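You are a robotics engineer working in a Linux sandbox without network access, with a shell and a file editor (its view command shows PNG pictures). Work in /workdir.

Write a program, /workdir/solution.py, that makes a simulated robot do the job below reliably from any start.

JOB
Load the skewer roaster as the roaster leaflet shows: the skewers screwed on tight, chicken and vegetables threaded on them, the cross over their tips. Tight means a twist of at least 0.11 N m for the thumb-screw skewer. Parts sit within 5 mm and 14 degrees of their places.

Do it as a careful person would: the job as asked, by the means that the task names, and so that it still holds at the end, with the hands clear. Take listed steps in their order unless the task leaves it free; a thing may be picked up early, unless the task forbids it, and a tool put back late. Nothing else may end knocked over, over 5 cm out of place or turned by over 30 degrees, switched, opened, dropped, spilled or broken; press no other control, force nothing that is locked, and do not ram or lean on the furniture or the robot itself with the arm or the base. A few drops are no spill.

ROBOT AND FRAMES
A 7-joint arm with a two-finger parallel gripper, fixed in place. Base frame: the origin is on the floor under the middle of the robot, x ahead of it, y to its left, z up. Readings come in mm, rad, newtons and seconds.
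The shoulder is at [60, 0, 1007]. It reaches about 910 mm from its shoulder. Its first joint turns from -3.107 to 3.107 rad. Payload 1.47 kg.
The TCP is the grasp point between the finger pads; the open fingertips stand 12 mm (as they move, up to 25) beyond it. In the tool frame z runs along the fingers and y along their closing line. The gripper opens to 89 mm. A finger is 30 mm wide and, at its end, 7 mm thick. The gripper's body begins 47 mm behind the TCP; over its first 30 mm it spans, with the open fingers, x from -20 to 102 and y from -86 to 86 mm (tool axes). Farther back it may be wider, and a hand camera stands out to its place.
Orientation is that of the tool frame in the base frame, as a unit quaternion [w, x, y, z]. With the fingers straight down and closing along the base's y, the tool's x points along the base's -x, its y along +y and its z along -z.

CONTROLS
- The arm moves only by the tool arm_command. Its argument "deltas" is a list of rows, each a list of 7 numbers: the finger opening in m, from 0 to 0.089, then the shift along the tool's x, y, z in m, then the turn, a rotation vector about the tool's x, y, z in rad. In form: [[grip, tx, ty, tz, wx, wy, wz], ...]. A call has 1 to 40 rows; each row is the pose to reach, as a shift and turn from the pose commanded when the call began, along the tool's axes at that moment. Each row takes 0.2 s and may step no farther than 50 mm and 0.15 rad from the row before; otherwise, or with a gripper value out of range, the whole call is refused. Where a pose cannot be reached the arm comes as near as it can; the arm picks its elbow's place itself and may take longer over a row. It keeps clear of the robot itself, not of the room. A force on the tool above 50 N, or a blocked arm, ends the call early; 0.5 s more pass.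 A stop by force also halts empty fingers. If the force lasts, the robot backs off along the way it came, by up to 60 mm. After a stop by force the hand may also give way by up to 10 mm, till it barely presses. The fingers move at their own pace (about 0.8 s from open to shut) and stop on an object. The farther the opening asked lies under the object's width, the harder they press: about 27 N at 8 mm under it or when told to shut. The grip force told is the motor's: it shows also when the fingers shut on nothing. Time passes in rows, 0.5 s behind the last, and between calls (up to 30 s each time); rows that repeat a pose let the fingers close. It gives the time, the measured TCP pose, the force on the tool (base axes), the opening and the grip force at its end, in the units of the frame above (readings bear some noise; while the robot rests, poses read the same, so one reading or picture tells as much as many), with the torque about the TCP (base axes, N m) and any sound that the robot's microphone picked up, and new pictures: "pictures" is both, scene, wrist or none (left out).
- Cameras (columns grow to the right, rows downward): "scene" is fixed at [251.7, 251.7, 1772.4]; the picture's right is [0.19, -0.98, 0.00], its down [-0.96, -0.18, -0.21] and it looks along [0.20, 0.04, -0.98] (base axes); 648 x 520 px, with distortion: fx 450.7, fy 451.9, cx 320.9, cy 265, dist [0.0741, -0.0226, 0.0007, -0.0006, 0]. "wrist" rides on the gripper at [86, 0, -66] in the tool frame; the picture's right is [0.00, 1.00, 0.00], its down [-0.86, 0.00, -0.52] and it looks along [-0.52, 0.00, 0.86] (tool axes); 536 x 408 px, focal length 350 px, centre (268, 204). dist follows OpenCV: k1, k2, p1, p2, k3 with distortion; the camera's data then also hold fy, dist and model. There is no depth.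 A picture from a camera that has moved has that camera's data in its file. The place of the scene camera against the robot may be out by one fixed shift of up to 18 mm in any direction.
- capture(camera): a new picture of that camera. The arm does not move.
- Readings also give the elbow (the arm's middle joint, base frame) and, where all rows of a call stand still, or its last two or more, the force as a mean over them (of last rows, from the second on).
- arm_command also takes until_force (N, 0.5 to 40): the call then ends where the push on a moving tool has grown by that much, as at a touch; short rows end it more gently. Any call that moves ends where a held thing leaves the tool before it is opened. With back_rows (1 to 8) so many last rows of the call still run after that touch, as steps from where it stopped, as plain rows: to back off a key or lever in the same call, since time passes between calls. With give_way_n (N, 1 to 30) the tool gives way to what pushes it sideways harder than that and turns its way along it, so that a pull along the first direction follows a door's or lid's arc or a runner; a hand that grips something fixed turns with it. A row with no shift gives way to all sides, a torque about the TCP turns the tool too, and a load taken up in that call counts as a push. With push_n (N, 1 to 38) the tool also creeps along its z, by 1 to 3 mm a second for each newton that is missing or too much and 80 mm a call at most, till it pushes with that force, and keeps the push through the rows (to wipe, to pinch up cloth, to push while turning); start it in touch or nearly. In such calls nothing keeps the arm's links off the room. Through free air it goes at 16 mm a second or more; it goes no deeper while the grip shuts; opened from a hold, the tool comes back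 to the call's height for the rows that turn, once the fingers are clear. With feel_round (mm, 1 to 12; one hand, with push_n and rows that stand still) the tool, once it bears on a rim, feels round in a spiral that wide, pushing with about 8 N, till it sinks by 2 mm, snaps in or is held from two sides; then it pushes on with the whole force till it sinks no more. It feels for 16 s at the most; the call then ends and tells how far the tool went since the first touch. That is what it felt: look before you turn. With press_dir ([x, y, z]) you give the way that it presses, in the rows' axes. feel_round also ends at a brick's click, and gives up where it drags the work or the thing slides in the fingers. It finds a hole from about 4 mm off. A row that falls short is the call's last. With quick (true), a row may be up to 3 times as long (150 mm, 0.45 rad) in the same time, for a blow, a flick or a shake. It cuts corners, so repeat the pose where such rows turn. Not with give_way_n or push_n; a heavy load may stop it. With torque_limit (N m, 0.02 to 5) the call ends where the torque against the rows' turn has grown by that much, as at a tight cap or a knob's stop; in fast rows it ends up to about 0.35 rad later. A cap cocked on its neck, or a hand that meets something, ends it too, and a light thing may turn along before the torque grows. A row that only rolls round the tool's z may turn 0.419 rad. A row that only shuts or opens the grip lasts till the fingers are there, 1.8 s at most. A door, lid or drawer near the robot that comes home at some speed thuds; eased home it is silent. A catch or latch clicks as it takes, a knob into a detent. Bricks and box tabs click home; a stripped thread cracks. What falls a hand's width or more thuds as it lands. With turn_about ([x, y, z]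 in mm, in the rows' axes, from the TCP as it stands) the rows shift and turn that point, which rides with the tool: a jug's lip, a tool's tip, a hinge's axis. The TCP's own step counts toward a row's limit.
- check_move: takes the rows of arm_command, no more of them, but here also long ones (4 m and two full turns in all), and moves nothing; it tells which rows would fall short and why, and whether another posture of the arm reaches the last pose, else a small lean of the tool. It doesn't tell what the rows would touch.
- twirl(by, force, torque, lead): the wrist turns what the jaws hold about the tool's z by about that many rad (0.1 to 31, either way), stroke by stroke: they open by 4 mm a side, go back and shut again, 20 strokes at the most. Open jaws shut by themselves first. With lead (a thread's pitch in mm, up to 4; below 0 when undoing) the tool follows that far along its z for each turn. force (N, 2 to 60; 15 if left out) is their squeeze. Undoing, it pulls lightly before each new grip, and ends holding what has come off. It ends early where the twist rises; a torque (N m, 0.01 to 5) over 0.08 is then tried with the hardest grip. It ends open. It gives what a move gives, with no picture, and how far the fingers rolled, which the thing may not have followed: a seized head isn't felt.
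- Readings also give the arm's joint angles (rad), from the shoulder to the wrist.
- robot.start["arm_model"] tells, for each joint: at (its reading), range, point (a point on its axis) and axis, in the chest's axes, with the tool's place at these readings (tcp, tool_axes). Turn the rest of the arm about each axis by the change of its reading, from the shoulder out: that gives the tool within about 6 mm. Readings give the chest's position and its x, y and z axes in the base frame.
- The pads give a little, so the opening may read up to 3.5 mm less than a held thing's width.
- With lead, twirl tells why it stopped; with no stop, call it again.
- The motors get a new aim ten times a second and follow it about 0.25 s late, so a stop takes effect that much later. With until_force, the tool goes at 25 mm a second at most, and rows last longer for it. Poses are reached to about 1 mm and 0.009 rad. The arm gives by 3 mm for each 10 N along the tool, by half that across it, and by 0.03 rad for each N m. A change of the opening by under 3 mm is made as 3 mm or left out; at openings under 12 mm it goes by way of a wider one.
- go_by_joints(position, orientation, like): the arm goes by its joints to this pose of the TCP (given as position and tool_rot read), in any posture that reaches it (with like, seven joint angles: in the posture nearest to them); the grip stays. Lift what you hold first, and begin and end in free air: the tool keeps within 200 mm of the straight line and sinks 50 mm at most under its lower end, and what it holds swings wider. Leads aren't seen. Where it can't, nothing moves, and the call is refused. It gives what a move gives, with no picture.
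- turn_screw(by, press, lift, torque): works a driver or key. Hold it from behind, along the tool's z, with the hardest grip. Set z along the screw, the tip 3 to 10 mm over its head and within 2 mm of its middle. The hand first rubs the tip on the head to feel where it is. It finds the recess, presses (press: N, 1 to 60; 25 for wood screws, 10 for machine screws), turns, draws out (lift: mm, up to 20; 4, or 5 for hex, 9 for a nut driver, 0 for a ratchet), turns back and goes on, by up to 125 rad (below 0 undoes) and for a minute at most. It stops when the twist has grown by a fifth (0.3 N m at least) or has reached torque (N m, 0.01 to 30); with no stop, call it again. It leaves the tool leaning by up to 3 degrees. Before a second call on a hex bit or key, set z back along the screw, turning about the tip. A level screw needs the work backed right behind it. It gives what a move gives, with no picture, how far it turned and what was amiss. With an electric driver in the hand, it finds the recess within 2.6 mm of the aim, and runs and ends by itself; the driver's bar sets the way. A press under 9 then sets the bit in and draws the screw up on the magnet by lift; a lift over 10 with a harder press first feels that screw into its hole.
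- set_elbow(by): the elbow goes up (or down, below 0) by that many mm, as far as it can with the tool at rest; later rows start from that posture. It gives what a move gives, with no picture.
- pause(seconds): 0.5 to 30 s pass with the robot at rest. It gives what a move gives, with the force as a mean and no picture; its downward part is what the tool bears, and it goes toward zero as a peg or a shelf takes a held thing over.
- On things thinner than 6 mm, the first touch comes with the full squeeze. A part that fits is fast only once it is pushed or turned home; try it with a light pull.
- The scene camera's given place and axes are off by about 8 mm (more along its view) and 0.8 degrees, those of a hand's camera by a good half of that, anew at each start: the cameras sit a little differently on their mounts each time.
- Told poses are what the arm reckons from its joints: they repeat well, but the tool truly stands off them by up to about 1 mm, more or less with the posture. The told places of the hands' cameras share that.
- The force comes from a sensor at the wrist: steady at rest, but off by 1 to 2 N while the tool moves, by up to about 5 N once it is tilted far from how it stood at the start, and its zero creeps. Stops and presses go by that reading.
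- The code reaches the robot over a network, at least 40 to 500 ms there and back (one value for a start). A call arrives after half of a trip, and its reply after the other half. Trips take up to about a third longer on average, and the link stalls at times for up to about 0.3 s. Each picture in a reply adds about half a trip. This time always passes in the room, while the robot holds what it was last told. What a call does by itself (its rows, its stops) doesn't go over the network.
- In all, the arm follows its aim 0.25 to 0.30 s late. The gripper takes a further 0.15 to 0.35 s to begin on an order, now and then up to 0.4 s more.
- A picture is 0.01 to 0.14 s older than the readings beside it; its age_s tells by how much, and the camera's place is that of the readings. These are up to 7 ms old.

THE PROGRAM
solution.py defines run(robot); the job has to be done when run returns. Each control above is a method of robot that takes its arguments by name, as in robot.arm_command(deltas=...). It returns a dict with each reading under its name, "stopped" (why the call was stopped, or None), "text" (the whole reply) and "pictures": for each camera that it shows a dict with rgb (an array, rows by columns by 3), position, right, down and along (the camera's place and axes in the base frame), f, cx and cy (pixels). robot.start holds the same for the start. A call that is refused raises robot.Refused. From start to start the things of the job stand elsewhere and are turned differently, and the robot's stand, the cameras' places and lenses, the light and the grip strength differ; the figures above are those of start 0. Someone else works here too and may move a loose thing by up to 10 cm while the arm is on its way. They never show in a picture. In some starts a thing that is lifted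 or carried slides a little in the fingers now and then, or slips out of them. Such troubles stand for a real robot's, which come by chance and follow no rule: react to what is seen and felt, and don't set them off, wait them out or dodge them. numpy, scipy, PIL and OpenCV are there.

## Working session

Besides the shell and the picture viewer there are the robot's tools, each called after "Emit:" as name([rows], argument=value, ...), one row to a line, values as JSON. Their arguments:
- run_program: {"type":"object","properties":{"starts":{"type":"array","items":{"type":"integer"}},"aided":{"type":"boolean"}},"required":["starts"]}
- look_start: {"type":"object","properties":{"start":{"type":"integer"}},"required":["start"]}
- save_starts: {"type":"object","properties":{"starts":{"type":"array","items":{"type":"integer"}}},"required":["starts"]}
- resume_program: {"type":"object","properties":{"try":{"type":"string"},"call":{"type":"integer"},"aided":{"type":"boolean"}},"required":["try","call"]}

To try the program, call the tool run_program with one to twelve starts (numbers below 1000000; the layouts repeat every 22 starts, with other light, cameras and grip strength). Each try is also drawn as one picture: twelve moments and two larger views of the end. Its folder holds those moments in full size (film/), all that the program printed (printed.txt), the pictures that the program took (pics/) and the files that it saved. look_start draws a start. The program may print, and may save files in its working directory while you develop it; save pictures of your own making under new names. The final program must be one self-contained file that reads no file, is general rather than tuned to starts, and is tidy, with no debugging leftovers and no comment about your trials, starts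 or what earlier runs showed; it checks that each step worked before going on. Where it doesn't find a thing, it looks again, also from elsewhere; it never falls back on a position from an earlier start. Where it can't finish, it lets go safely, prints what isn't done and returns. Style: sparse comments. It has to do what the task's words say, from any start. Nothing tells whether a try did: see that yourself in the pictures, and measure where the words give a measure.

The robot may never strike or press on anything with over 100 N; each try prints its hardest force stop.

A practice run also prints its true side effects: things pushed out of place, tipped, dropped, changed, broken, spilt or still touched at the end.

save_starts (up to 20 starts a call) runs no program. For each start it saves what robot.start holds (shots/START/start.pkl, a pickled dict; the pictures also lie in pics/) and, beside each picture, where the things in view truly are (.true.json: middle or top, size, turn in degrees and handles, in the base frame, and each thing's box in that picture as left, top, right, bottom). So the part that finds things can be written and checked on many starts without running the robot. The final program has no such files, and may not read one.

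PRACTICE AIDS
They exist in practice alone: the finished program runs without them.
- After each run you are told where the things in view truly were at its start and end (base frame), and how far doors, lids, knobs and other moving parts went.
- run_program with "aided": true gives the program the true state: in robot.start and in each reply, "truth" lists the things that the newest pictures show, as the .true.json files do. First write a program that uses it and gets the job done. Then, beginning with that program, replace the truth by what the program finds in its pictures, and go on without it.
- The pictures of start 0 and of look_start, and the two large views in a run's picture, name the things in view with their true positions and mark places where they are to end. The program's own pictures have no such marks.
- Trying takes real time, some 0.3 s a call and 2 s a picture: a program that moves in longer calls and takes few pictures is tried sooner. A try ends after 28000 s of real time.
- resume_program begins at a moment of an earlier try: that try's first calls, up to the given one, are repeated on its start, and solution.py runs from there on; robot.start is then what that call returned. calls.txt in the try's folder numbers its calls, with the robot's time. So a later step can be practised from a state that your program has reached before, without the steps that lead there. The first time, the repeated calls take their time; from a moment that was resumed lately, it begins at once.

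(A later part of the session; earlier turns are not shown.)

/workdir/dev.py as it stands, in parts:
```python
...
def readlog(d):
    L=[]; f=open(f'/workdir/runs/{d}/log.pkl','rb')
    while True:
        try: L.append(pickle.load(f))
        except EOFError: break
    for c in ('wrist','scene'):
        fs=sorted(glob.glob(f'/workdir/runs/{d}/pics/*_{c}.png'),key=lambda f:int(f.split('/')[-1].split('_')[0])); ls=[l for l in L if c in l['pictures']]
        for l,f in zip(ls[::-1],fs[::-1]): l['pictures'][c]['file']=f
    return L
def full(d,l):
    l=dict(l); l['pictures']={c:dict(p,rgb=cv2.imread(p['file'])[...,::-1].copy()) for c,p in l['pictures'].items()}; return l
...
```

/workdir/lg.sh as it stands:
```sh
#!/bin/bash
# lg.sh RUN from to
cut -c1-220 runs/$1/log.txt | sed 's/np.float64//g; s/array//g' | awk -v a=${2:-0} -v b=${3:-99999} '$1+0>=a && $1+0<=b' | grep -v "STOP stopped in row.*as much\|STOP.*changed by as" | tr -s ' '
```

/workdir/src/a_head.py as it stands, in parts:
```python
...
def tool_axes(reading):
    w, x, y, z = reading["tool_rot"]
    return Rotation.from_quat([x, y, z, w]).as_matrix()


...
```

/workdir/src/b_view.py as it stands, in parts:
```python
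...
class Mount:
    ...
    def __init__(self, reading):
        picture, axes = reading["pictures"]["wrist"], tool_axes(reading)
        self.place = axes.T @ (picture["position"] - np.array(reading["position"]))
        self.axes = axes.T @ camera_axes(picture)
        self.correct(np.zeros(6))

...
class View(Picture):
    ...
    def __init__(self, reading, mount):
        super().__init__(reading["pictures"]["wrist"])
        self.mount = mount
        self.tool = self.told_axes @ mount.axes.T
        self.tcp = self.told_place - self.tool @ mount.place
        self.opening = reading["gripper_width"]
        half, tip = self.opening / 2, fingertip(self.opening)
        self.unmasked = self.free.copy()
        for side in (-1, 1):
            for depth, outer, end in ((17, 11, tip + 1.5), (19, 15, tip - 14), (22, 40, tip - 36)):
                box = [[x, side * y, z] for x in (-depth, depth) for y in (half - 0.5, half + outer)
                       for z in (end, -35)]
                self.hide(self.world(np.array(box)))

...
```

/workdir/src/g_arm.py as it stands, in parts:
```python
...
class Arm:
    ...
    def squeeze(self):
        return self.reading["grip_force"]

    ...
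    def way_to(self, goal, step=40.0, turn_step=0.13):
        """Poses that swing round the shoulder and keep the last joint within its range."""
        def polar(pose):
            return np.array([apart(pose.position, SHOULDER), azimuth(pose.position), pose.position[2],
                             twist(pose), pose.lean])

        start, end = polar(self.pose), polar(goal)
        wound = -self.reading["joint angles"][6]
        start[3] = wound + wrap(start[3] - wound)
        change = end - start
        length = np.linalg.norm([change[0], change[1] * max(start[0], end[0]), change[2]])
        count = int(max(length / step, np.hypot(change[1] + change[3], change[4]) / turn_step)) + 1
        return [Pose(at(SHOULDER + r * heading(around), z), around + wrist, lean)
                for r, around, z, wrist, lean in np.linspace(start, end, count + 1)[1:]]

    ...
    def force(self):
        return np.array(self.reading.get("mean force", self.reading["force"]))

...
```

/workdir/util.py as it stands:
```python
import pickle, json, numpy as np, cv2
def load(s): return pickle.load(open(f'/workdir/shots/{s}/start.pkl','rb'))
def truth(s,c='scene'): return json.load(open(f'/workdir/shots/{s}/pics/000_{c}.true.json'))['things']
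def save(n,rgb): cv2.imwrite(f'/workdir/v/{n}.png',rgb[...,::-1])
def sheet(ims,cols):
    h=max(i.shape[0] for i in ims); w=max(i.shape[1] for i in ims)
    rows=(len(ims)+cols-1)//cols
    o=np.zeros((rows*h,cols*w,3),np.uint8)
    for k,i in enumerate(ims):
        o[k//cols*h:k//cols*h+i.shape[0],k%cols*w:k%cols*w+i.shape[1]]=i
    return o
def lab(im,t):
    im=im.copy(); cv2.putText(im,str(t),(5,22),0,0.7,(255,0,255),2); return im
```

Emit:
run_program(starts=[2,8,13,18], aided=true)

```text
start 2: the program ran to its end; ended at 877 s after 329 calls; force stops 0; side effects: sk veg1 is still touched; picture: runs/016_start2/film.png
truly, at the start (base frame, mm): spiced chicken chunk middle [472.0, 513.0, 758.0], turned 26.0 degrees; spiced chicken chunk middle [570.0, 598.0, 754.0], turned 91.0 degrees; red pepper chunk middle [557.0, 437.0, 752.0], turned -45.0 degrees; spiced chicken chunk middle [341.0, 447.0, 758.0], turned -165.0 degrees; spiced chicken chunk middle [455.0, 441.0, 758.0], turned 20.0 degrees; courgette round middle [458.0, 338.0, 752.0], turned -25.0 degrees; spiced chicken chunk middle [320.0, 525.0, 754.0], turned -159.0 degrees; spiced chicken chunk middle [405.0, 391.0, 758.0], turned 45.0 degrees; courgette round middle [409.0, 288.0, 752.0], turned -5.0 degrees; spiced chicken chunk middle [303.0, 395.0, 758.0], turned 30.0 degrees; spiced chicken chunk middle [356.0, 342.0, 758.0], turned 70.0 degrees; red pepper chunk middle [508.0, 387.0, 752.0], turned 15.0 degrees; top cross middle [832.0, 104.0, 761.0], turned -47.0 degrees; thumb-screw skewer middle [672.0, 22.0, 800.0], turned -47.0 degrees; thumb-screw skewer middle [740.0, -51.0, 800.0], turned -47.0 degrees; thumb-screw skewer middle [721.0, 68.0, 800.0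], turned -47.0 degrees
truly, at the end (base frame, mm): spiced chicken chunk middle [613.0, 176.0, 783.0], turned 47.0 degrees; spiced chicken chunk middle [570.0, 598.0, 754.0], turned 91.0 degrees; red pepper chunk middle [557.0, 437.0, 752.0], turned -45.0 degrees; spiced chicken chunk middle [341.0, 447.0, 758.0], turned -165.0 degrees; spiced chicken chunk middle [613.0, 289.0, 783.0], turned 46.0 degrees; courgette round middle [459.0, 339.0, 752.0], turned -29.0 degrees; spiced chicken chunk middle [320.0, 525.0, 754.0], turned -159.0 degrees; spiced chicken chunk middle [669.0, 232.0, 783.0], turned 51.0 degrees; courgette round middle [409.0, 288.0, 752.0], turned -5.0 degrees; spiced chicken chunk middle [303.0, 395.0, 758.0], turned 30.0 degrees; spiced chicken chunk middle [557.0, 232.0, 783.0], turned 45.0 degrees; red pepper chunk middle [508.0, 387.0, 752.0], turned 15.0 degrees; top cross middle [832.0, 104.0, 761.0], turned -47.0 degrees; thumb-screw skewer middle [612.0, 289.0, 807.0], turned 127.0 degrees; thumb-screw skewer middle [669.0, 232.0, 807.0], turned 119.0 degrees; thumb-screw skewer middle [556.0, 232.0, 807.0], turned 129.0 degrees
Not finished: the arm was stopped: stopped in row 5: the held thing left the tool; the commanded pose is now the measured one

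start 8: the program ran to its end; ended at 1255 s after 392 calls; force stops 0; side effects: none; picture: runs/016_start8/film.png
truly, at the start (base frame, mm): spiced chicken chunk middle [310.0, 684.0, 758.0], turned -45.0 degrees; spiced chicken chunk middle [385.0, 709.0, 754.0], turned 70.0 degrees; red pepper chunk middle [371.0, 631.0, 752.0], turned -38.0 degrees; spiced chicken chunk middle [260.0, 635.0, 758.0], turned -20.0 degrees; spiced chicken chunk middle [313.0, 582.0, 758.0], turned 20.0 degrees; courgette round middle [317.0, 479.0, 752.0], turned -25.0 degrees; spiced chicken chunk middle [290.0, 788.0, 754.0], turned 14.0 degrees; spiced chicken chunk middle [264.0, 532.0, 758.0], turned 45.0 degrees; courgette round middle [279.0, 429.0, 752.0], turned 111.0 degrees; spiced chicken chunk middle [161.0, 536.0, 758.0], turned 30.0 degrees; spiced chicken chunk middle [214.0, 483.0, 758.0], turned 70.0 degrees; red pepper chunk middle [366.0, 529.0, 752.0], turned 15.0 degrees; top cross middle [677.0, 222.0, 761.0], turned -47.0 degrees; thumb-screw skewer middle [517.0, 139.0, 800.0], turned -47.0 degrees; thumb-screw skewer middle [586.0, 67.0, 800.0], turned -47.0 degrees; thumb-screw skewer middle [567.0, 186.0, 800.0], turned -47.0 degrees
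truly, at the end (base frame, mm): spiced chicken chunk middle [310.0, 684.0, 758.0], turned -45.0 degrees; spiced chicken chunk middle [385.0, 709.0, 754.0], turned 70.0 degrees; red pepper chunk middle [371.0, 631.0, 752.0], turned -38.0 degrees; spiced chicken chunk middle [260.0, 635.0, 758.0], turned -20.0 degrees; spiced chicken chunk middle [313.0, 582.0, 758.0], turned 20.0 degrees; courgette round middle [317.0, 479.0, 752.0], turned -25.0 degrees; spiced chicken chunk middle [290.0, 788.0, 754.0], turned 14.0 degrees; spiced chicken chunk middle [264.0, 532.0, 758.0], turned 45.0 degrees; courgette round middle [279.0, 429.0, 752.0], turned 111.0 degrees; spiced chicken chunk middle [161.0, 536.0, 758.0], turned 30.0 degrees; spiced chicken chunk middle [214.0, 483.0, 758.0], turned 70.0 degrees; red pepper chunk middle [366.0, 529.0, 752.0], turned 15.0 degrees; top cross middle [677.0, 222.0, 761.0], turned -47.0 degrees; thumb-screw skewer middle [416.0, 373.0, 807.0], turned 126.0 degrees; thumb-screw skewer middle [498.0, 51.0, 740.0], turned 131.0 degrees; thumb-screw skewer middle [472.0, 430.0, 807.0], turned 130.0 degrees
Not finished: no skewer was found within reach

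start 13: the program ran to its end; ended at 1182 s after 470 calls; force stops 0; side effects: none; picture: runs/016_start13/film.png
truly, at the start (base frame, mm): spiced chicken chunk middle [263.0, 614.0, 754.0], turned 71.0 degrees; spiced chicken chunk middle [440.0, 575.0, 754.0], turned -127.0 degrees; red pepper chunk middle [362.0, 672.0, 748.0], turned -84.0 degrees; spiced chicken chunk middle [132.0, 398.0, 758.0], turned -104.0 degrees; spiced chicken chunk middle [327.0, 441.0, 758.0], turned 91.0 degrees; courgette round middle [317.0, 338.0, 752.0], turned -25.0 degrees; spiced chicken chunk middle [307.0, 561.0, 758.0], turned 29.0 degrees; spiced chicken chunk middle [264.0, 391.0, 758.0], turned 45.0 degrees; courgette round middle [267.0, 288.0, 752.0], turned -5.0 degrees; spiced chicken chunk middle [122.0, 485.0, 754.0], turned -179.0 degrees; spiced chicken chunk middle [196.0, 344.0, 758.0], turned 43.0 degrees; red pepper chunk middle [366.0, 387.0, 752.0], turned 15.0 degrees; top cross middle [659.0, 117.0, 761.0], turned -167.0 degrees; thumb-screw skewer middle [525.0, 8.0, 800.0], turned -46.0 degrees; thumb-screw skewer middle [594.0, -64.0, 800.0], turned -46.0 degrees; thumb-screw skewer middle [574.0, 55.0, 800.0], turned -46.0 degrees
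truly, at the end (base frame, mm): spiced chicken chunk middle [415.0, 232.0, 827.0], turned 45.0 degrees; spiced chicken chunk middle [528.0, 231.0, 827.0], turned 135.0 degrees; red pepper chunk middle [471.0, 175.0, 805.0], turned -136.0 degrees; spiced chicken chunk middle [471.0, 175.0, 783.0], turned -140.0 degrees; spiced chicken chunk middle [528.0, 231.0, 783.0], turned 49.0 degrees; courgette round middle [528.0, 232.0, 805.0], turned -26.0 degrees; spiced chicken chunk middle [472.0, 288.0, 827.0], turned 48.0 degrees; spiced chicken chunk middle [472.0, 288.0, 783.0], turned 51.0 degrees; courgette round middle [414.0, 232.0, 805.0], turned -17.0 degrees; spiced chicken chunk middle [470.0, 175.0, 827.0], turned 135.0 degrees; spiced chicken chunk middle [415.0, 232.0, 783.0], turned 44.0 degrees; red pepper chunk middle [472.0, 289.0, 805.0], turned 49.0 degrees; top cross middle [471.0, 232.0, 858.0], turned -134.0 degrees; thumb-screw skewer middle [414.0, 232.0, 807.0], turned 131.0 degrees; thumb-screw skewer middle [470.0, 175.0, 807.0], turned 126.0 degrees; thumb-screw skewer middle [472.0, 288.0, 807.0], turned 129.0 degrees
The roaster is loaded.

start 18: the program ran to its end; ended at 1400 s after 497 calls; force stops 0; side effects: none; picture: runs/016_start18/film.png
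truly, at the start (base frame, mm): spiced chicken chunk middle [507.0, 204.0, 754.0], turned 7.0 degrees; spiced chicken chunk middle [658.0, 147.0, 754.0], turned -43.0 degrees; red pepper chunk middle [553.0, -35.0, 752.0], turned -90.0 degrees; spiced chicken chunk middle [561.0, 124.0, 758.0], turned -114.0 degrees; spiced chicken chunk middle [483.0, 40.0, 758.0], turned -25.0 degrees; courgette round middle [413.0, -35.0, 752.0], turned -70.0 degrees; spiced chicken chunk middle [401.0, 109.0, 758.0], turned -174.0 degrees; spiced chicken chunk middle [413.0, 40.0, 758.0], turned 0.0 degrees; courgette round middle [343.0, -35.0, 752.0], turned -50.0 degrees; spiced chicken chunk middle [491.0, 138.0, 758.0], turned 58.0 degrees; spiced chicken chunk middle [343.0, 40.0, 758.0], turned 25.0 degrees; red pepper chunk middle [483.0, -35.0, 752.0], turned -30.0 degrees; top cross middle [496.0, -467.0, 761.0], turned -92.0 degrees; thumb-screw skewer middle [325.0, -412.0, 800.0], turned -92.0 degrees; thumb-screw skewer middle [322.0, -511.0, 800.0], turned -92.0 degrees; thumb-screw skewer middle [393.0, -414.0, 800.0], turned -92.0 degrees
truly, at the end (base frame, mm): spiced chicken chunk middle [407.0, -261.0, 827.0], turned 0.0 degrees; spiced chicken chunk middle [487.0, -260.0, 827.0], turned -179.0 degrees; red pepper chunk middle [408.0, -261.0, 805.0], turned -5.0 degrees; spiced chicken chunk middle [486.0, -180.0, 827.0], turned -90.0 degrees; spiced chicken chunk middle [487.0, -180.0, 783.0], turned 5.0 degrees; courgette round middle [407.0, -180.0, 805.0], turned -138.0 degrees; spiced chicken chunk middle [487.0, -259.0, 783.0], turned -178.0 degrees; spiced chicken chunk middle [407.0, -261.0, 783.0], turned -86.0 degrees; courgette round middle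 [487.0, -261.0, 805.0], turned -61.0 degrees; spiced chicken chunk middle [407.0, -181.0, 827.0], turned 2.0 degrees; spiced chicken chunk middle [407.0, -180.0, 783.0], turned 0.0 degrees; red pepper chunk middle [486.0, -179.0, 805.0], turned -4.0 degrees; top cross middle [447.0, -220.0, 858.0], turned -90.0 degrees; thumb-screw skewer middle [407.0, -180.0, 807.0], turned 71.0 degrees; thumb-screw skewer middle [407.0, -260.0, 807.0], turned 77.0 degrees; thumb-screw skewer middle [487.0, -180.0, 807.0], turned 84.0 degrees
The roaster is loaded.
```

```bash
cd /workdir; for r in runs/016_*; do echo "#### $r"; ./lg.sh $(basename $r) | grep -E "TROUBLE|STOP|SOUND|blocked|END|tighten -?[0-9]\.|pull|stud|Error|again|capped|cross \["; done
```

```text
#### runs/016_start13
30 stud True [0.18 0.11 0.6 ] [ 0.96 0.16 99.2 ]
33 pull -0.1 [-0.17 2.85 -2.64] [-1. 1.1 -0.4]
69 tighten 0.762 0.556 [0.04 0.01 0.08 0.1 0.04 0.01] zero 0.022 0.011
86 tighten 1.174 0.14 [0.14 0.19] zero -0.017 -0.002
100 stud True [-0.06 0.05 -0.07] [ 0.56 -0.33 99.17]
103 pull -0.6 [-2.38 0.62 -2.22] [-1.4 0.3 -1.6]
146 tighten 2.115 0.508 [0.06 0.11 0.11 0.13 0.14 0.1 0.15 0.2 ] zero 0.019 0.017
158 stud True [-0.33 -1.12 -0.76] [ 0.45 -0.28 99.76]
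161 pull -0.5 [ 0.35 -2.38 -2.28] [-0.4 -1.8 -1.6]
199 tighten -1.015 0.351 [0.03 0.12 0.1 0.16 0.18] zero -0.005 -0.001
211 stud True [-0.15 -0.54 -0.17] [-0.58 -0.13 99.26]
214 pull -0.4 [ 1.18 -3.74 -1.51] [-0.8 -0.7 0.2]
254 tighten -2.31 0.622 [0.06 0.07 0.14 0.14 0.13 0.02 0.05 0.13] zero 0.037 0.049
271 tighten -1.864 0.18 [0.14 0.14 0.3 ] zero 0.045 0.044
447 blocked 0 [-0.39 -0.12 -5.43] [ 0.1 -0. 0. ]
466 capped True over seat 1.006
470 cross [0.32 0.12 0.49 0.01] 0.917
470 END calls 470 sim 1181.8 cpu 35.994
#### runs/016_start18
25 stud True [0.02 0.64 0.71] [ 0.48 -0.04 98.48]
28 pull -0.4 [-0.34 3.27 -2.3 ] [-0.4 1.3 -0.8]
66 tighten 1.51 0.425 [0.07 0.11 0.1 0.11 0.15 0.17] zero -0.042 -0.018
77 stud True [ 0.55 -0.15 1.28] [ 0.08 -0.2 99.11]
80 pull 3.2 [ 0.37 0.36 -0.38] [ 0.6 -0.1 -0.9]
85 stud False [ 0.32 0.34 -5.19] [ 0.14 -0.25 110.58]
88 stud False [ 0.12 0.21 -5.14] [ 0.14 -0.25 110.93]
91 stud False [ 0.57 0.42 -4.89] [ 0.14 -0.26 110.98]
94 stud False [ 0.05 0.33 -5.33] [ 0.13 -0.26 110.92]
97 stud False [ 0.11 -0.09 -4.81] [ 0.13 -0.25 110.99]
97 TROUBLE the thread does not catch
117 stud True [-0.35 0.37 0.43] [ 1. -0.2 99.56]
120 pull -0.1 [-1.53 2.5 -2.14] [-1.7 2.6 -2. ]
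164 tighten -2.519 0.471 [0.01 0.06 0.08 0.15 0.17 0.17] zero 0.029 0.006
177 stud True [-0.11 -0.06 -0.25] [-0.33 -0.09 99.34]
180 pull -0.4 [-0.86 -1.04 -2.71] [-0.6 0.6 -1.4]
216 tighten -0.916 0.28 [0.07 0.13 0.17 0.2 ] zero 0.057 0.069
229 stud True [-0. -0. 0.47] [ 0.14 0. 99.82]
232 pull -0.6 [ 1.37 -0.11 -2.85] [ 0.2 0.5 -1.2]
274 tighten -1.968 0.559 [0.05 0.1 0.07 0.1 0.13 0.14 0.13 0.13] zero 0.046 0.07
299 tighten -1.627 0.22 [0.16 0.13 0.14 0.25] zero 0.045 0.046
493 capped True over seat 0.683
497 cross [ 0.3 -0.54 0.49 0. ] 0.899
497 END calls 497 sim 1399.2 cpu 39.537
#### runs/016_start2
31 stud True [-0.19 0.06 1.23] [-0.44 0.16 97.81]
34 pull -0.6 [ 0.02 0.72 -2.53] [-1.2 -0.3 -1.8]
74 tighten 2.203 0.367 [0.11 0.1 0.12 0.12 0.13 0.17] zero 0.005 0.031
86 stud True [0.5 0.14 0.03] [-0.34 0.13 98.72]
89 pull -0.5 [ 2.4 -1.19 -2.53] [-1.1 -0.9 -0.2]
127 tighten 1.376 0.376 [0.08 0.08 0.11 0.14 0.17] zero 0.022 0.034
141 stud True [-0.01 -0.42 0.14] [ 0.06 -0.3 99.2 ]
144 pull -0.7 [-0.73 -3.04 -1.01] [-1. -1.1 -1.1]
182 tighten -1.736 0.573 [-0.01 0.07 0.01 0.11 0.12 0.11 0.14] zero -0.042 -0.055
195 tighten -1.263 0.1 [0.25] zero -0.059 -0.035
215 stud True [-0.49 -0.12 0.57] [-0.21 0.07 98.87]
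218 pull -0.7 [-3.09 -2.53 -2.43] [-3.1 -2.1 -3.5]
256 tighten -1.943 0.362 [0.06 0.09 0.14 0.17 0.18] zero -0.031 -0.045
328 STOP stopped in row 1: the held thing left the tool; the commanded pose is 
328 TROUBLE the arm was stopped: stopped in row 1: the held thing left the tool; the commanded pose is now the measured one
329 STOP stopped in row 5: the held thing left the tool; the commanded pose is 
329 END calls 329 sim 877.4 cpu 30.111
#### runs/016_start8
31 stud True [-0.66 -0.18 -0.53] [-0.22 -0.1 99.21]
34 pull -0.3 [-2.25 -1.95 -2.29] [-2.2 -1.8 -3.2]
68 tighten 1.621 0.3 [0.06 0.12 0.12 0.18] zero -0.051 -0.027
81 stud True [-0.29 -0.38 -0.32] [-0.88 -0.2 99.2 ]
84 pull -0.3 [ 1.62 0.38 -2.12] [-0.1 -0.1 -0.9]
122 tighten 2.035 0.554 [ 0.04 0.09 0.15 0.13 0.08 -0. 0.12] zero -0.074 -0.06
141 tighten 2.373 0.22 [0.15 0.14 0.14 0.24] zero -0.066 -0.08
153 stud True [ 0.48 -0.36 0.39] [-0.85 0.14 98.89]
156 pull -0.6 [ 2.55 -1.99 -1.75] [ 2.5 -0.7 -0.4]
207 tighten -1.812 0.535 [0.09 0.02 0.12 0.16 0.16 0.14 0.14 0.17 0.2 ] zero -0.048 -0.011
216 STOP stopped in row 8: the held thing left the tool; the commanded pose is 
216 TROUBLE the arm was stopped: stopped in row 8: the held thing left the tool; the commanded pose is now the measured one
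241 TROUBLE no skewer was found within reach
280 TROUBLE no skewer was found within reach
313 TROUBLE no skewer was found within reach
358 TROUBLE no skewer was found within reach
390 TROUBLE no skewer was found within reach
392 END calls 392 sim 1255.3 cpu 191.39
```

```bash
cd /workdir; ./lg.sh 016_start8 208 241; ./lg.sh 016_start2 320 330; ./lg.sh 016_start18 72 86; python - <<'E'
from dev import *
L=readlog('016_start8')
for l in L[214:219]: print(l['n'],l['text'].replace('\n',' | ')[:330].split('joint')[0], [x for x in l['text'].split('\n') if not x.split(':')[0] in ('time','position','tool_rot','force','torque','gripper_width','grip_force','joint angles','elbow','chest position','chest axes','mean force')][:3])
for l in L[215:260]:
    T=[t for t in l.get('truth') or [] if 'skewer' in t['name'] and t['centre'][2]<790]
    if T: print(l['n'],T[0]); break
P=[l for l in L if 'wrist' in l['pictures'] and 209<l['n']<232]
ims=[lab(full('016_start8',l)['pictures']['wrist']['rgb'],l['n']) for l in (P[2:4]+P[-4:])]
L=readlog('016_start2')
for l in L[325:]: print(l['n'],l['position'],l['gripper_width'],l['grip_force'],l['force'])
save('a',sheet(ims,3))
E
```

```text
208 == screw_on 3
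210 redo [-0.58 0.27 0.86] 0.004
212 refine [ 0.03 -0.15 -0.33] 0.91 0.892 74
212 take [586.31 67.54 742.18] twist 0.0 lean 0.0 room 84.046 ERR [ 0.31 0.54 -1.82] -43
214 grip 4.8 26.1 [-0.21 -0.54 -0.87]
215 in hand 0 [-1.28 0.46 0.01] [] 0.844 grip 4.8 26.6 TRUE [-0.89 0.56 -1.65] tilt 0
216 STOP stopped in row 8: the held thing left the tool; the commanded pose is 
216 TROUBLE the arm was stopped: stopped in row 8: the held thing left the tool; the commanded pose is now the measured one
218 == screw_on 3
221 survey [255.95 567.56 739.22] ['co', 'ch', 'ch', 'ch', 'ch', 'ch', 'ch', 'ch', 'co', 'ch', 'pe']
224 survey [688.11 180.74 739.22] ['cr']
227 survey [370.7 740.39 739.22] ['ch', 'ch', 'ch']
230 survey [847.22 313.87 739.22] []
233 survey [ 88.6 609.7 739.22] ['ch', 'ch', 'ch', 'ch', 'ch']
236 survey [748.47 19.07 739.22] ['cr']
237 redo [-0.13 -0.87 -0.42] 0.005
239 redo [0.43 0.64 0.98] 0.005
241 survey [432.01 329.44 739.22] ['pe', 'co', 'co']
241 TROUBLE no skewer was found within reach
321 == thread 0 courgette
322 redo [-0.85 -0.9 -0.57] 0.008
325 refine [-0.04 0.01 0.17] 0.883 1.0 20
325 take [458.34 337.86 742.84] twist -0.0 lean 0.0 room 30.664 ERR [ 0.34 -0.14 -1.16] -16
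327 grip 33.1 23.5 [0.36 0.74 0.03]
328 STOP stopped in row 1: the held thing left the tool; the commanded pose is 
328 TROUBLE the arm was stopped: stopped in row 1: the held thing left the tool; the commanded pose is now the measured one
329 STOP stopped in row 5: the held thing left the tool; the commanded pose is 
329 END calls 329 sim 877.4 cpu 30.111
72 grip 4.7 25.7 [ 0.25 -0.1 0.39]
73 in hand 0 [-0.06 -0.17 -0. ] [] 0.896 grip 4.7 26.6 TRUE [-0.25 -0.67 -0.7 ] tilt 0
75 track [-0.01 0.2 0.25 0.01] 0.962 159
75 in hand 1 [ 0. -0. -0.26] [] 0.734 grip 4.7 26.1 TRUE [ 0.49 0.68 -0.31] tilt 0
77 stud True [ 0.55 -0.15 1.28] [ 0.08 -0.2 99.11]
80 pull 3.2 [ 0.37 0.36 -0.38] [ 0.6 -0.1 -0.9]
82 redo [-0.95 -0.15 0.08] 0.012
83 track [-0.03 0.17 0.02 0.01] 0.969 159
83 in hand 1 [ 0.07 -0.04 11.47] [] 0.606 grip 4.7 26.4 TRUE [ 2.55 -0.14 -12.02] tilt 5
85 stud False [ 0.32 0.34 -5.19] [ 0.14 -0.25 110.58]
86 track [-0.13 -0.12 0.24 -0. ] 0.964 167
86 in hand 1 [-0. -0.01 0.35] [] 0.634 grip 4.7 27.0 TRUE [ 3.09 -0.03 -12.27] tilt 5
214 time: 534.6 | position: [586.1, 67.0, 840.3] | tool_rot: [0.0, 0.998, 0.064, -0.001] | force: [-0.6, 0.4, 1.1] | mean force: [-0.51, 0.27, 1.1] | torque: [-0.03, -0.05, 0.01] | gripper_width: 4.8 | grip_force: 26.1 |  ["joints allow a turn about the tool's z of: [3.665, -2.967]"]
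215 time: 536.3 | position: [586.6, 67.3, 848.8] | tool_rot: [0.0, 0.998, 0.064, -0.001] | force: [-0.4, 0.4, -0.4] | mean force: [-0.37, 0.35, -0.21] | torque: [-0.07, -0.04, 0.0] | gripper_width: 4.8 | grip_force: 26.6 |  ["joints allow a turn about the tool's z of: [3.665, -2.967]"]
216 time: 538.5 | position: [572.1, 127.5, 868.9] | tool_rot: [0.002, 0.923, 0.386, 0.001] | force: [-0.7, 0.4, 1.0] | torque: [-0.08, -0.08, 0.01] | gripper_width: 0.0 | grip_force: 21.5 |  ["joints allow a turn about the tool's z of: [4.189, -2.443]", 'stopped in row 8: the held thing left the tool; the commanded pose is now the measured one']
217 time: 540.1 | position: [572.0, 127.5, 869.0] | tool_rot: [0.002, 0.923, 0.386, 0.001] | force: [-0.3, 0.3, 0.8] | mean force: [-0.33, 0.32, 0.87] | torque: [-0.05, -0.02, 0.01] | gripper_width: 10.0 | grip_force: 0.0 |  ["joints allow a turn about the tool's z of: [4.189, -2.443]"]
218 time: 541.5 | position: [572.0, 127.4, 903.8] | tool_rot: [0.002, 0.923, 0.386, 0.001] | force: [-0.5, 0.4, 0.6] | mean force: [-0.65, 0.29, 0.77] | torque: [-0.07, -0.06, 0.0] | gripper_width: 10.0 | grip_force: 0.1 |  ["joints allow a turn about the tool's z of: [4.189, -2.443]"]
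216 {'name': 'thumb-screw skewer', 'centre': [501.0, 50.0, 742.0], 'size': [26.0, 26.0, 112.0], 'yaw': 134.0, 'tilt': 112, 'foot_top_z': [705.0, 779.0]}
325 [459.0, 337.9, 814.6] 46.4 0.1 [-0.5, -0.2, -0.7]
326 [458.8, 338.7, 770.5] 46.4 0.0 [-0.5, -0.1, -0.8]
327 [458.7, 338.6, 770.6] 33.1 23.5 [-0.7, -0.4, -0.6]
328 [458.8, 338.8, 772.3] 34.4 7.0 [-0.4, -0.1, -0.4]
329 [459.1, 338.4, 781.5] 41.2 1.2 [-0.4, 0.2, -0.5]
```

View /workdir/v/a.png

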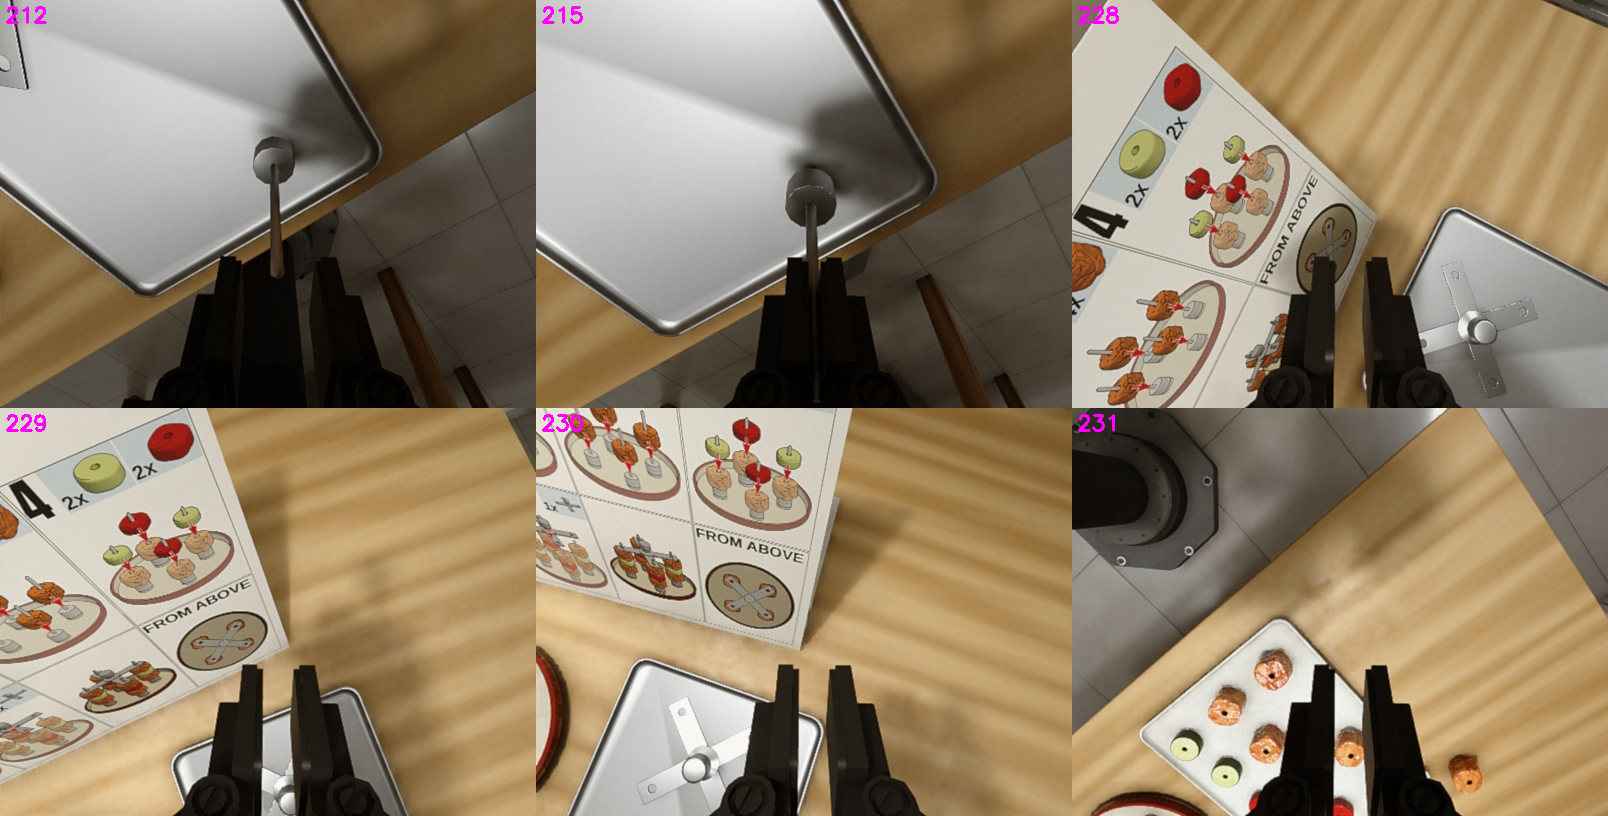

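```bash
cd /workdir && wc -l src/*.py harness.py && cat mk.sh && cat src/a_head.py src/b_view.py
```

```text
   81 src/a_head.py
  205 src/b_view.py
   91 src/c_dish.py
  106 src/d_steel.py
   86 src/e_food.py
  180 src/g_arm.py
   72 src/h_room.py
  602 src/i_job.py
   42 harness.py
 1465 total
#!/bin/bash
# usage: mk.sh [extra files]  -> dev solution.py
cat src/*.py "$@" harness.py > solution.py; python -m pyflakes solution.py 2>/dev/null | head; python -c "import ast;ast.parse(open('solution.py').read())"
"""Load the skewer roaster: screw on four skewers, thread the food, set the cross on top.

Lengths are in mm, angles in rad. A tool attitude is a yaw (where the hand camera stands, seen
from above) and a lean about the closing line (above 0 the camera rises).
"""
from collections import namedtuple
from itertools import permutations

import cv2
import numpy as np
from scipy.optimize import least_squares
from scipy.spatial.transform import Rotation

UP = np.array([0.0, 0.0, 1.0])
QUARTER = np.pi / 2

# The robot.
SHOULDER = np.array([60.0, 0.0, 1007.0])
FLANGE, WRIST_OFFSET, REACH, TWIST_LIMIT, OPEN = 247.0, 76.0, 635.0, 2.65, 89.0

# The parts; heights of the dish count from the counter.
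COUNTER_GUESS = 740.0
TRAY_FLOOR, DISH_FLOOR = 4.0, 7.0
RIM_R, RIM_Z, RIM_BEAD = 99.7, 18.8, 2.3
ENAMEL_R, ENAMEL_Z = 97.5, 20.2
STUD_CIRCLE, WASHER_R, WASHER_Z, STUD_Z = 56.57, 12.1, 11.0, 18.0
NUT_R, NUT_H, ROD_R, SKEWER_H, PITCH = 12.85, 18.0, 2.45, 112.0, 1.25
TIP_Z = WASHER_Z + SKEWER_H
FOOD_R, HOLE_R, HOLE_SUNK = 19.0, 3.7, 0.8
FOOD_H = {"chicken": 28.0, "pepper": 16.0, "courgette": 16.0}
ARM_HALF, ARM_LENGTH, PLATE_H, EYE_R = 10.75, 69.4, 2.2, 4.4
KNOB_R, CROSS_H = 11.0, 34.0
LEAFLET_HALF, LEAFLET_TOP, LEAFLET_DEPTH = 211.0, 260.0, 152.0

Thing = namedtuple("Thing", "kind foot yaw")


def turn(vector):
    return Rotation.from_rotvec(vector).as_matrix()


def wrap(angle, period=2 * np.pi):
    return (angle + period / 2) % period - period / 2


def heading(angle):
    angle = np.asarray(angle, float)
    return np.stack([np.cos(angle), np.sin(angle), 0 * angle], -1)


def bearing(vector):
    return np.arctan2(vector[1], vector[0])


def unit(vector):
    return vector / np.maximum(np.linalg.norm(vector, axis=-1, keepdims=True), 1e-9)


def at(place, z):
    return np.array([place[0], place[1], z], float)


def apart(a, b):
    return float(np.hypot(a[0] - b[0], a[1] - b[1]))


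def attitude(yaw, lean=0.0):
    c, s = np.cos(yaw), np.sin(yaw)
    return np.array([[c, s, 0], [s, -c, 0], [0, 0, -1.0]]) @ turn([0, lean, 0])


def tool_axes(reading):
    w, x, y, z = reading["tool_rot"]
    return Rotation.from_quat([x, y, z, w]).as_matrix()


def fingertip(opening):
    """How far the fingertips stand beyond the TCP; they swing on 55 mm links."""
    return np.sqrt(55.0 ** 2 - (opening / 2 - 8.8) ** 2) - 30.0


# ---------------------------------------------------------------- pictures

def camera_axes(picture):
    return np.stack([picture["right"], picture["down"], picture["along"]], 1).astype(float)


class Mount:
    """The hand camera's place on the tool: as told, and the error found by calibration."""

    def __init__(self, reading):
        picture, axes = reading["pictures"]["wrist"], tool_axes(reading)
        self.place = axes.T @ (picture["position"] - np.array(reading["position"]))
        self.axes = axes.T @ camera_axes(picture)
        self.correct(np.zeros(6))

    def correct(self, error):
        self.true_place = self.place + error[:3]
        self.true_axes = turn(error[3:6] / 100) @ self.axes


class Picture:
    def __init__(self, picture):
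        self.rgb = picture["rgb"].astype(np.float32)
        r, g, b = self.rgb.transpose(2, 0, 1)
        self.red = (r - g) - 0.7 * np.abs(g - b)
        self.grey, self.bright = self.rgb.mean(2), np.minimum(self.rgb.max(2), 140)
        self.focal = np.array([picture["f"], picture.get("fy", picture["f"])])
        self.middle = np.array([picture["cx"], picture["cy"]])
        self.radial = picture.get("dist", (0.0, 0.0))[:2]
        self.told_place, self.told_axes = np.array(picture["position"], float), camera_axes(picture)
        self.free = np.zeros(self.grey.shape, np.float32)
        self.free[3:-3, 3:-3] = 1

    @property
    def place(self):
        return self.told_place

    @property
    def axes(self):
        return self.told_axes

    def project(self, points):
        local = (points - self.place) @ self.axes
        flat = np.clip(local[..., :2] / np.maximum(local[..., 2:], 1.0), -1.5, 1.5)
        r2 = (flat ** 2).sum(-1, keepdims=True)
        return self.middle + self.focal * flat * (1 + r2 * (self.radial[0] + r2 * self.radial[1]))

    def ray(self, pixels):
        flat = (pixels - self.middle) / self.focal
        return np.concatenate([flat, np.ones_like(flat[..., :1])], -1) @ self.axes.T

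    def on_level(self, pixels, z):
        ray = self.ray(pixels)
        return self.place + ray * (z - self.place[2]) / np.minimum(ray[..., 2:], -0.05)

    def sample(self, image, points):
        return pick(image, self.project(points))

    def shows(self, points):
        return self.sample(self.free, points) > 0.99


class View(Picture):
    """A picture of the hand camera, with the tool's pose and the fingers masked out."""

    def __init__(self, reading, mount):
        super().__init__(reading["pictures"]["wrist"])
        self.mount = mount
        self.tool = self.told_axes @ mount.axes.T
        self.tcp = self.told_place - self.tool @ mount.place
        self.opening = reading["gripper_width"]
        half, tip = self.opening / 2, fingertip(self.opening)
        self.unmasked = self.free.copy()
        for side in (-1, 1):
            for depth, outer, end in ((17, 11, tip + 1.5), (19, 15, tip - 14), (22, 40, tip - 36)):
                box = [[x, side * y, z] for x in (-depth, depth) for y in (half - 0.5, half + outer)
                       for z in (end, -35)]
                self.hide(self.world(np.array(box)))

    def hide(self, corners):
        cv2.fillConvexPoly(self.free, cv2.convexHull(self.project(corners).astype(np.int32)), 0)

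    @property
    def place(self):
        return self.tcp + self.tool @ self.mount.true_place

    @property
    def axes(self):
        return self.tool @ self.mount.true_axes

    def world(self, local):
        return self.tcp + local @ self.tool.T

    def local(self, points):
        return (points - self.tcp) @ self.tool


def pick(image, pixels):
    flat = pixels.reshape(-1, 2).astype(np.float32)
    count = len(flat)
    flat = np.pad(flat, ((0, -count % 512 + 512), (0, 0))).reshape(-1, 512, 2)
    values = cv2.remap(image, flat, None, cv2.INTER_LINEAR)
    return values.reshape((-1,) + image.shape[2:])[:count].reshape(pixels.shape[:-1] + image.shape[2:])


def ground(centre, half, step, z):
    """A level grid of points; rows run along y, columns along x."""
    ticks = np.arange(-half, half + step / 2, step)
    x, y = np.meshgrid(centre[0] + ticks, centre[1] + ticks)
    return np.stack([x, y, np.full_like(x, z)], -1)


def radii(half, step):
    ticks = np.arange(-(half // step), half // step + 1) * step
    return np.hypot(*np.meshgrid(ticks, ticks))


def mean_over(image, mask):
    return cv2.filter2D(image.astype(np.float32), -1, (mask / mask.sum()).astype(np.float32))


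def peaks(score, grid, least, spacing, most):
    score, found = score.copy(), []
    while len(found) < most and score.max() > least:
        index = np.unravel_index(score.argmax(), score.shape)
        found.append((grid[index].copy(), float(score[index])))
        score[np.linalg.norm(grid - grid[index], axis=-1) < spacing] = -np.inf
    return found


# ---------------------------------------------------------------- fitting outlines

# Points of an outline, the way out of the part there, and which of them show. With a channel,
# that channel falls (sign 1) or rises (sign -1) on the way out; without, any step of colour counts.
Edge = namedtuple("Edge", "points along out shown channel sign", defaults=(True, None, 1))
Fit = namedtuple("Fit", "x support seen")


def circle(centre, radius, count, axes=np.eye(3)):
    angles = np.linspace(0, 2 * np.pi, count, endpoint=False)
    out = heading(angles) @ axes.T
    return Edge(centre + radius * out, heading(angles + QUARTER) @ axes.T, out)


def line(start, end, count, out):
    points = np.linspace(start, end, count)
    return Edge(points, np.tile(unit(end - start), (count, 1)), np.tile(out, (count, 1)))


def flanks(view, start, end, radius, count):
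    """The two silhouette lines of a cylinder."""
    side = unit(np.cross(end - start, start - view.place))
    return [line(start + s * radius * side, end + s * radius * side, count, s * side) for s in (-1, 1)]


def facing_away(view, edge):
    """Above 0 where the wall under a level outline is turned away from the camera."""
    sight = edge.points - view.place
    return (sight * edge.out).sum(1) / np.abs(sight[:, 2])


def seek(view, edge, reach):
    """Finds the picture's edge across each point: its pixels, normals, and which were seen and found."""
    pixels = view.project(edge.points)
    along = unit(view.project(edge.points + 0.1 * edge.along) - pixels)
    normal = along[:, ::-1] * [-1, 1]
    outward = ((view.project(edge.points + 0.1 * edge.out) - pixels) * normal).sum(1)
    normal *= np.where(outward < 0, -1, 1)[:, None]
    steps = np.arange(-reach - 1, reach + 1.1, 0.5)
    across = pixels[:, None] + steps[:, None] * normal[:, None]
    image = getattr(view, edge.channel or "rgb")
    profile = np.mean([pick(image, across + k * along[:, None]) for k in (-1, 0, 1)], 0)
    fall = profile[:, :-2] - profile[:, 2:]
    strength = edge.sign * fall if edge.channel else np.linalg.norm(fall, axis=2)
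    best = (strength[:, 1:-1] * (1 - 0.5 * (steps[2:-2] / reach) ** 2)).argmax(1) + 1
    before, peak, after = (strength[np.arange(len(best)), best + k] for k in (-1, 0, 1))
    offset = steps[best + 1] + 0.25 * np.clip((before - after) / np.minimum(before - 2 * peak + after, -1e-6), -2, 2)
    hit = pixels + offset[:, None] * normal
    free = view.unmasked if edge.channel == "grey" and edge.sign < 0 else view.free
    seen = edge.shown & (pick(free, pixels) > 0.99)
    return hit, normal, seen, seen & (peak > 4) & (peak >= 0.9 * np.maximum(before, after))


def fit(views, outline, start, slack, reaches):
    """Fits outline(view, x) to the views; slack is how far each of x may be expected from start."""
    start = np.array(start, float)
    x = start
    for reach in reaches:
        marks = [[seek(view, edge, reach) for edge in outline(view, x)] for view in views]

        def misses(x):
            return np.concatenate([((view.project(edge.points) - hit) * normal).sum(1)[found]
                                   for view, row in zip(views, marks)
                                   for edge, (hit, normal, _, found) in zip(outline(view, x), row)])

        def residuals(x):
            miss = misses(x) / 0.6
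            cost = 2 * (np.hypot(1, miss) - 1) if reach > 3 else np.log1p(miss ** 2)
            return np.r_[0.6 * np.sign(miss) * np.sqrt(cost), (x - start) / slack]

        x = least_squares(residuals, x, x_scale="jac", max_nfev=10).x
    seen = sum(mark[2].sum() for row in marks for mark in row)
    return Fit(x, (np.abs(misses(x)) < 1.0).sum() / max(seen, 1), seen)
```

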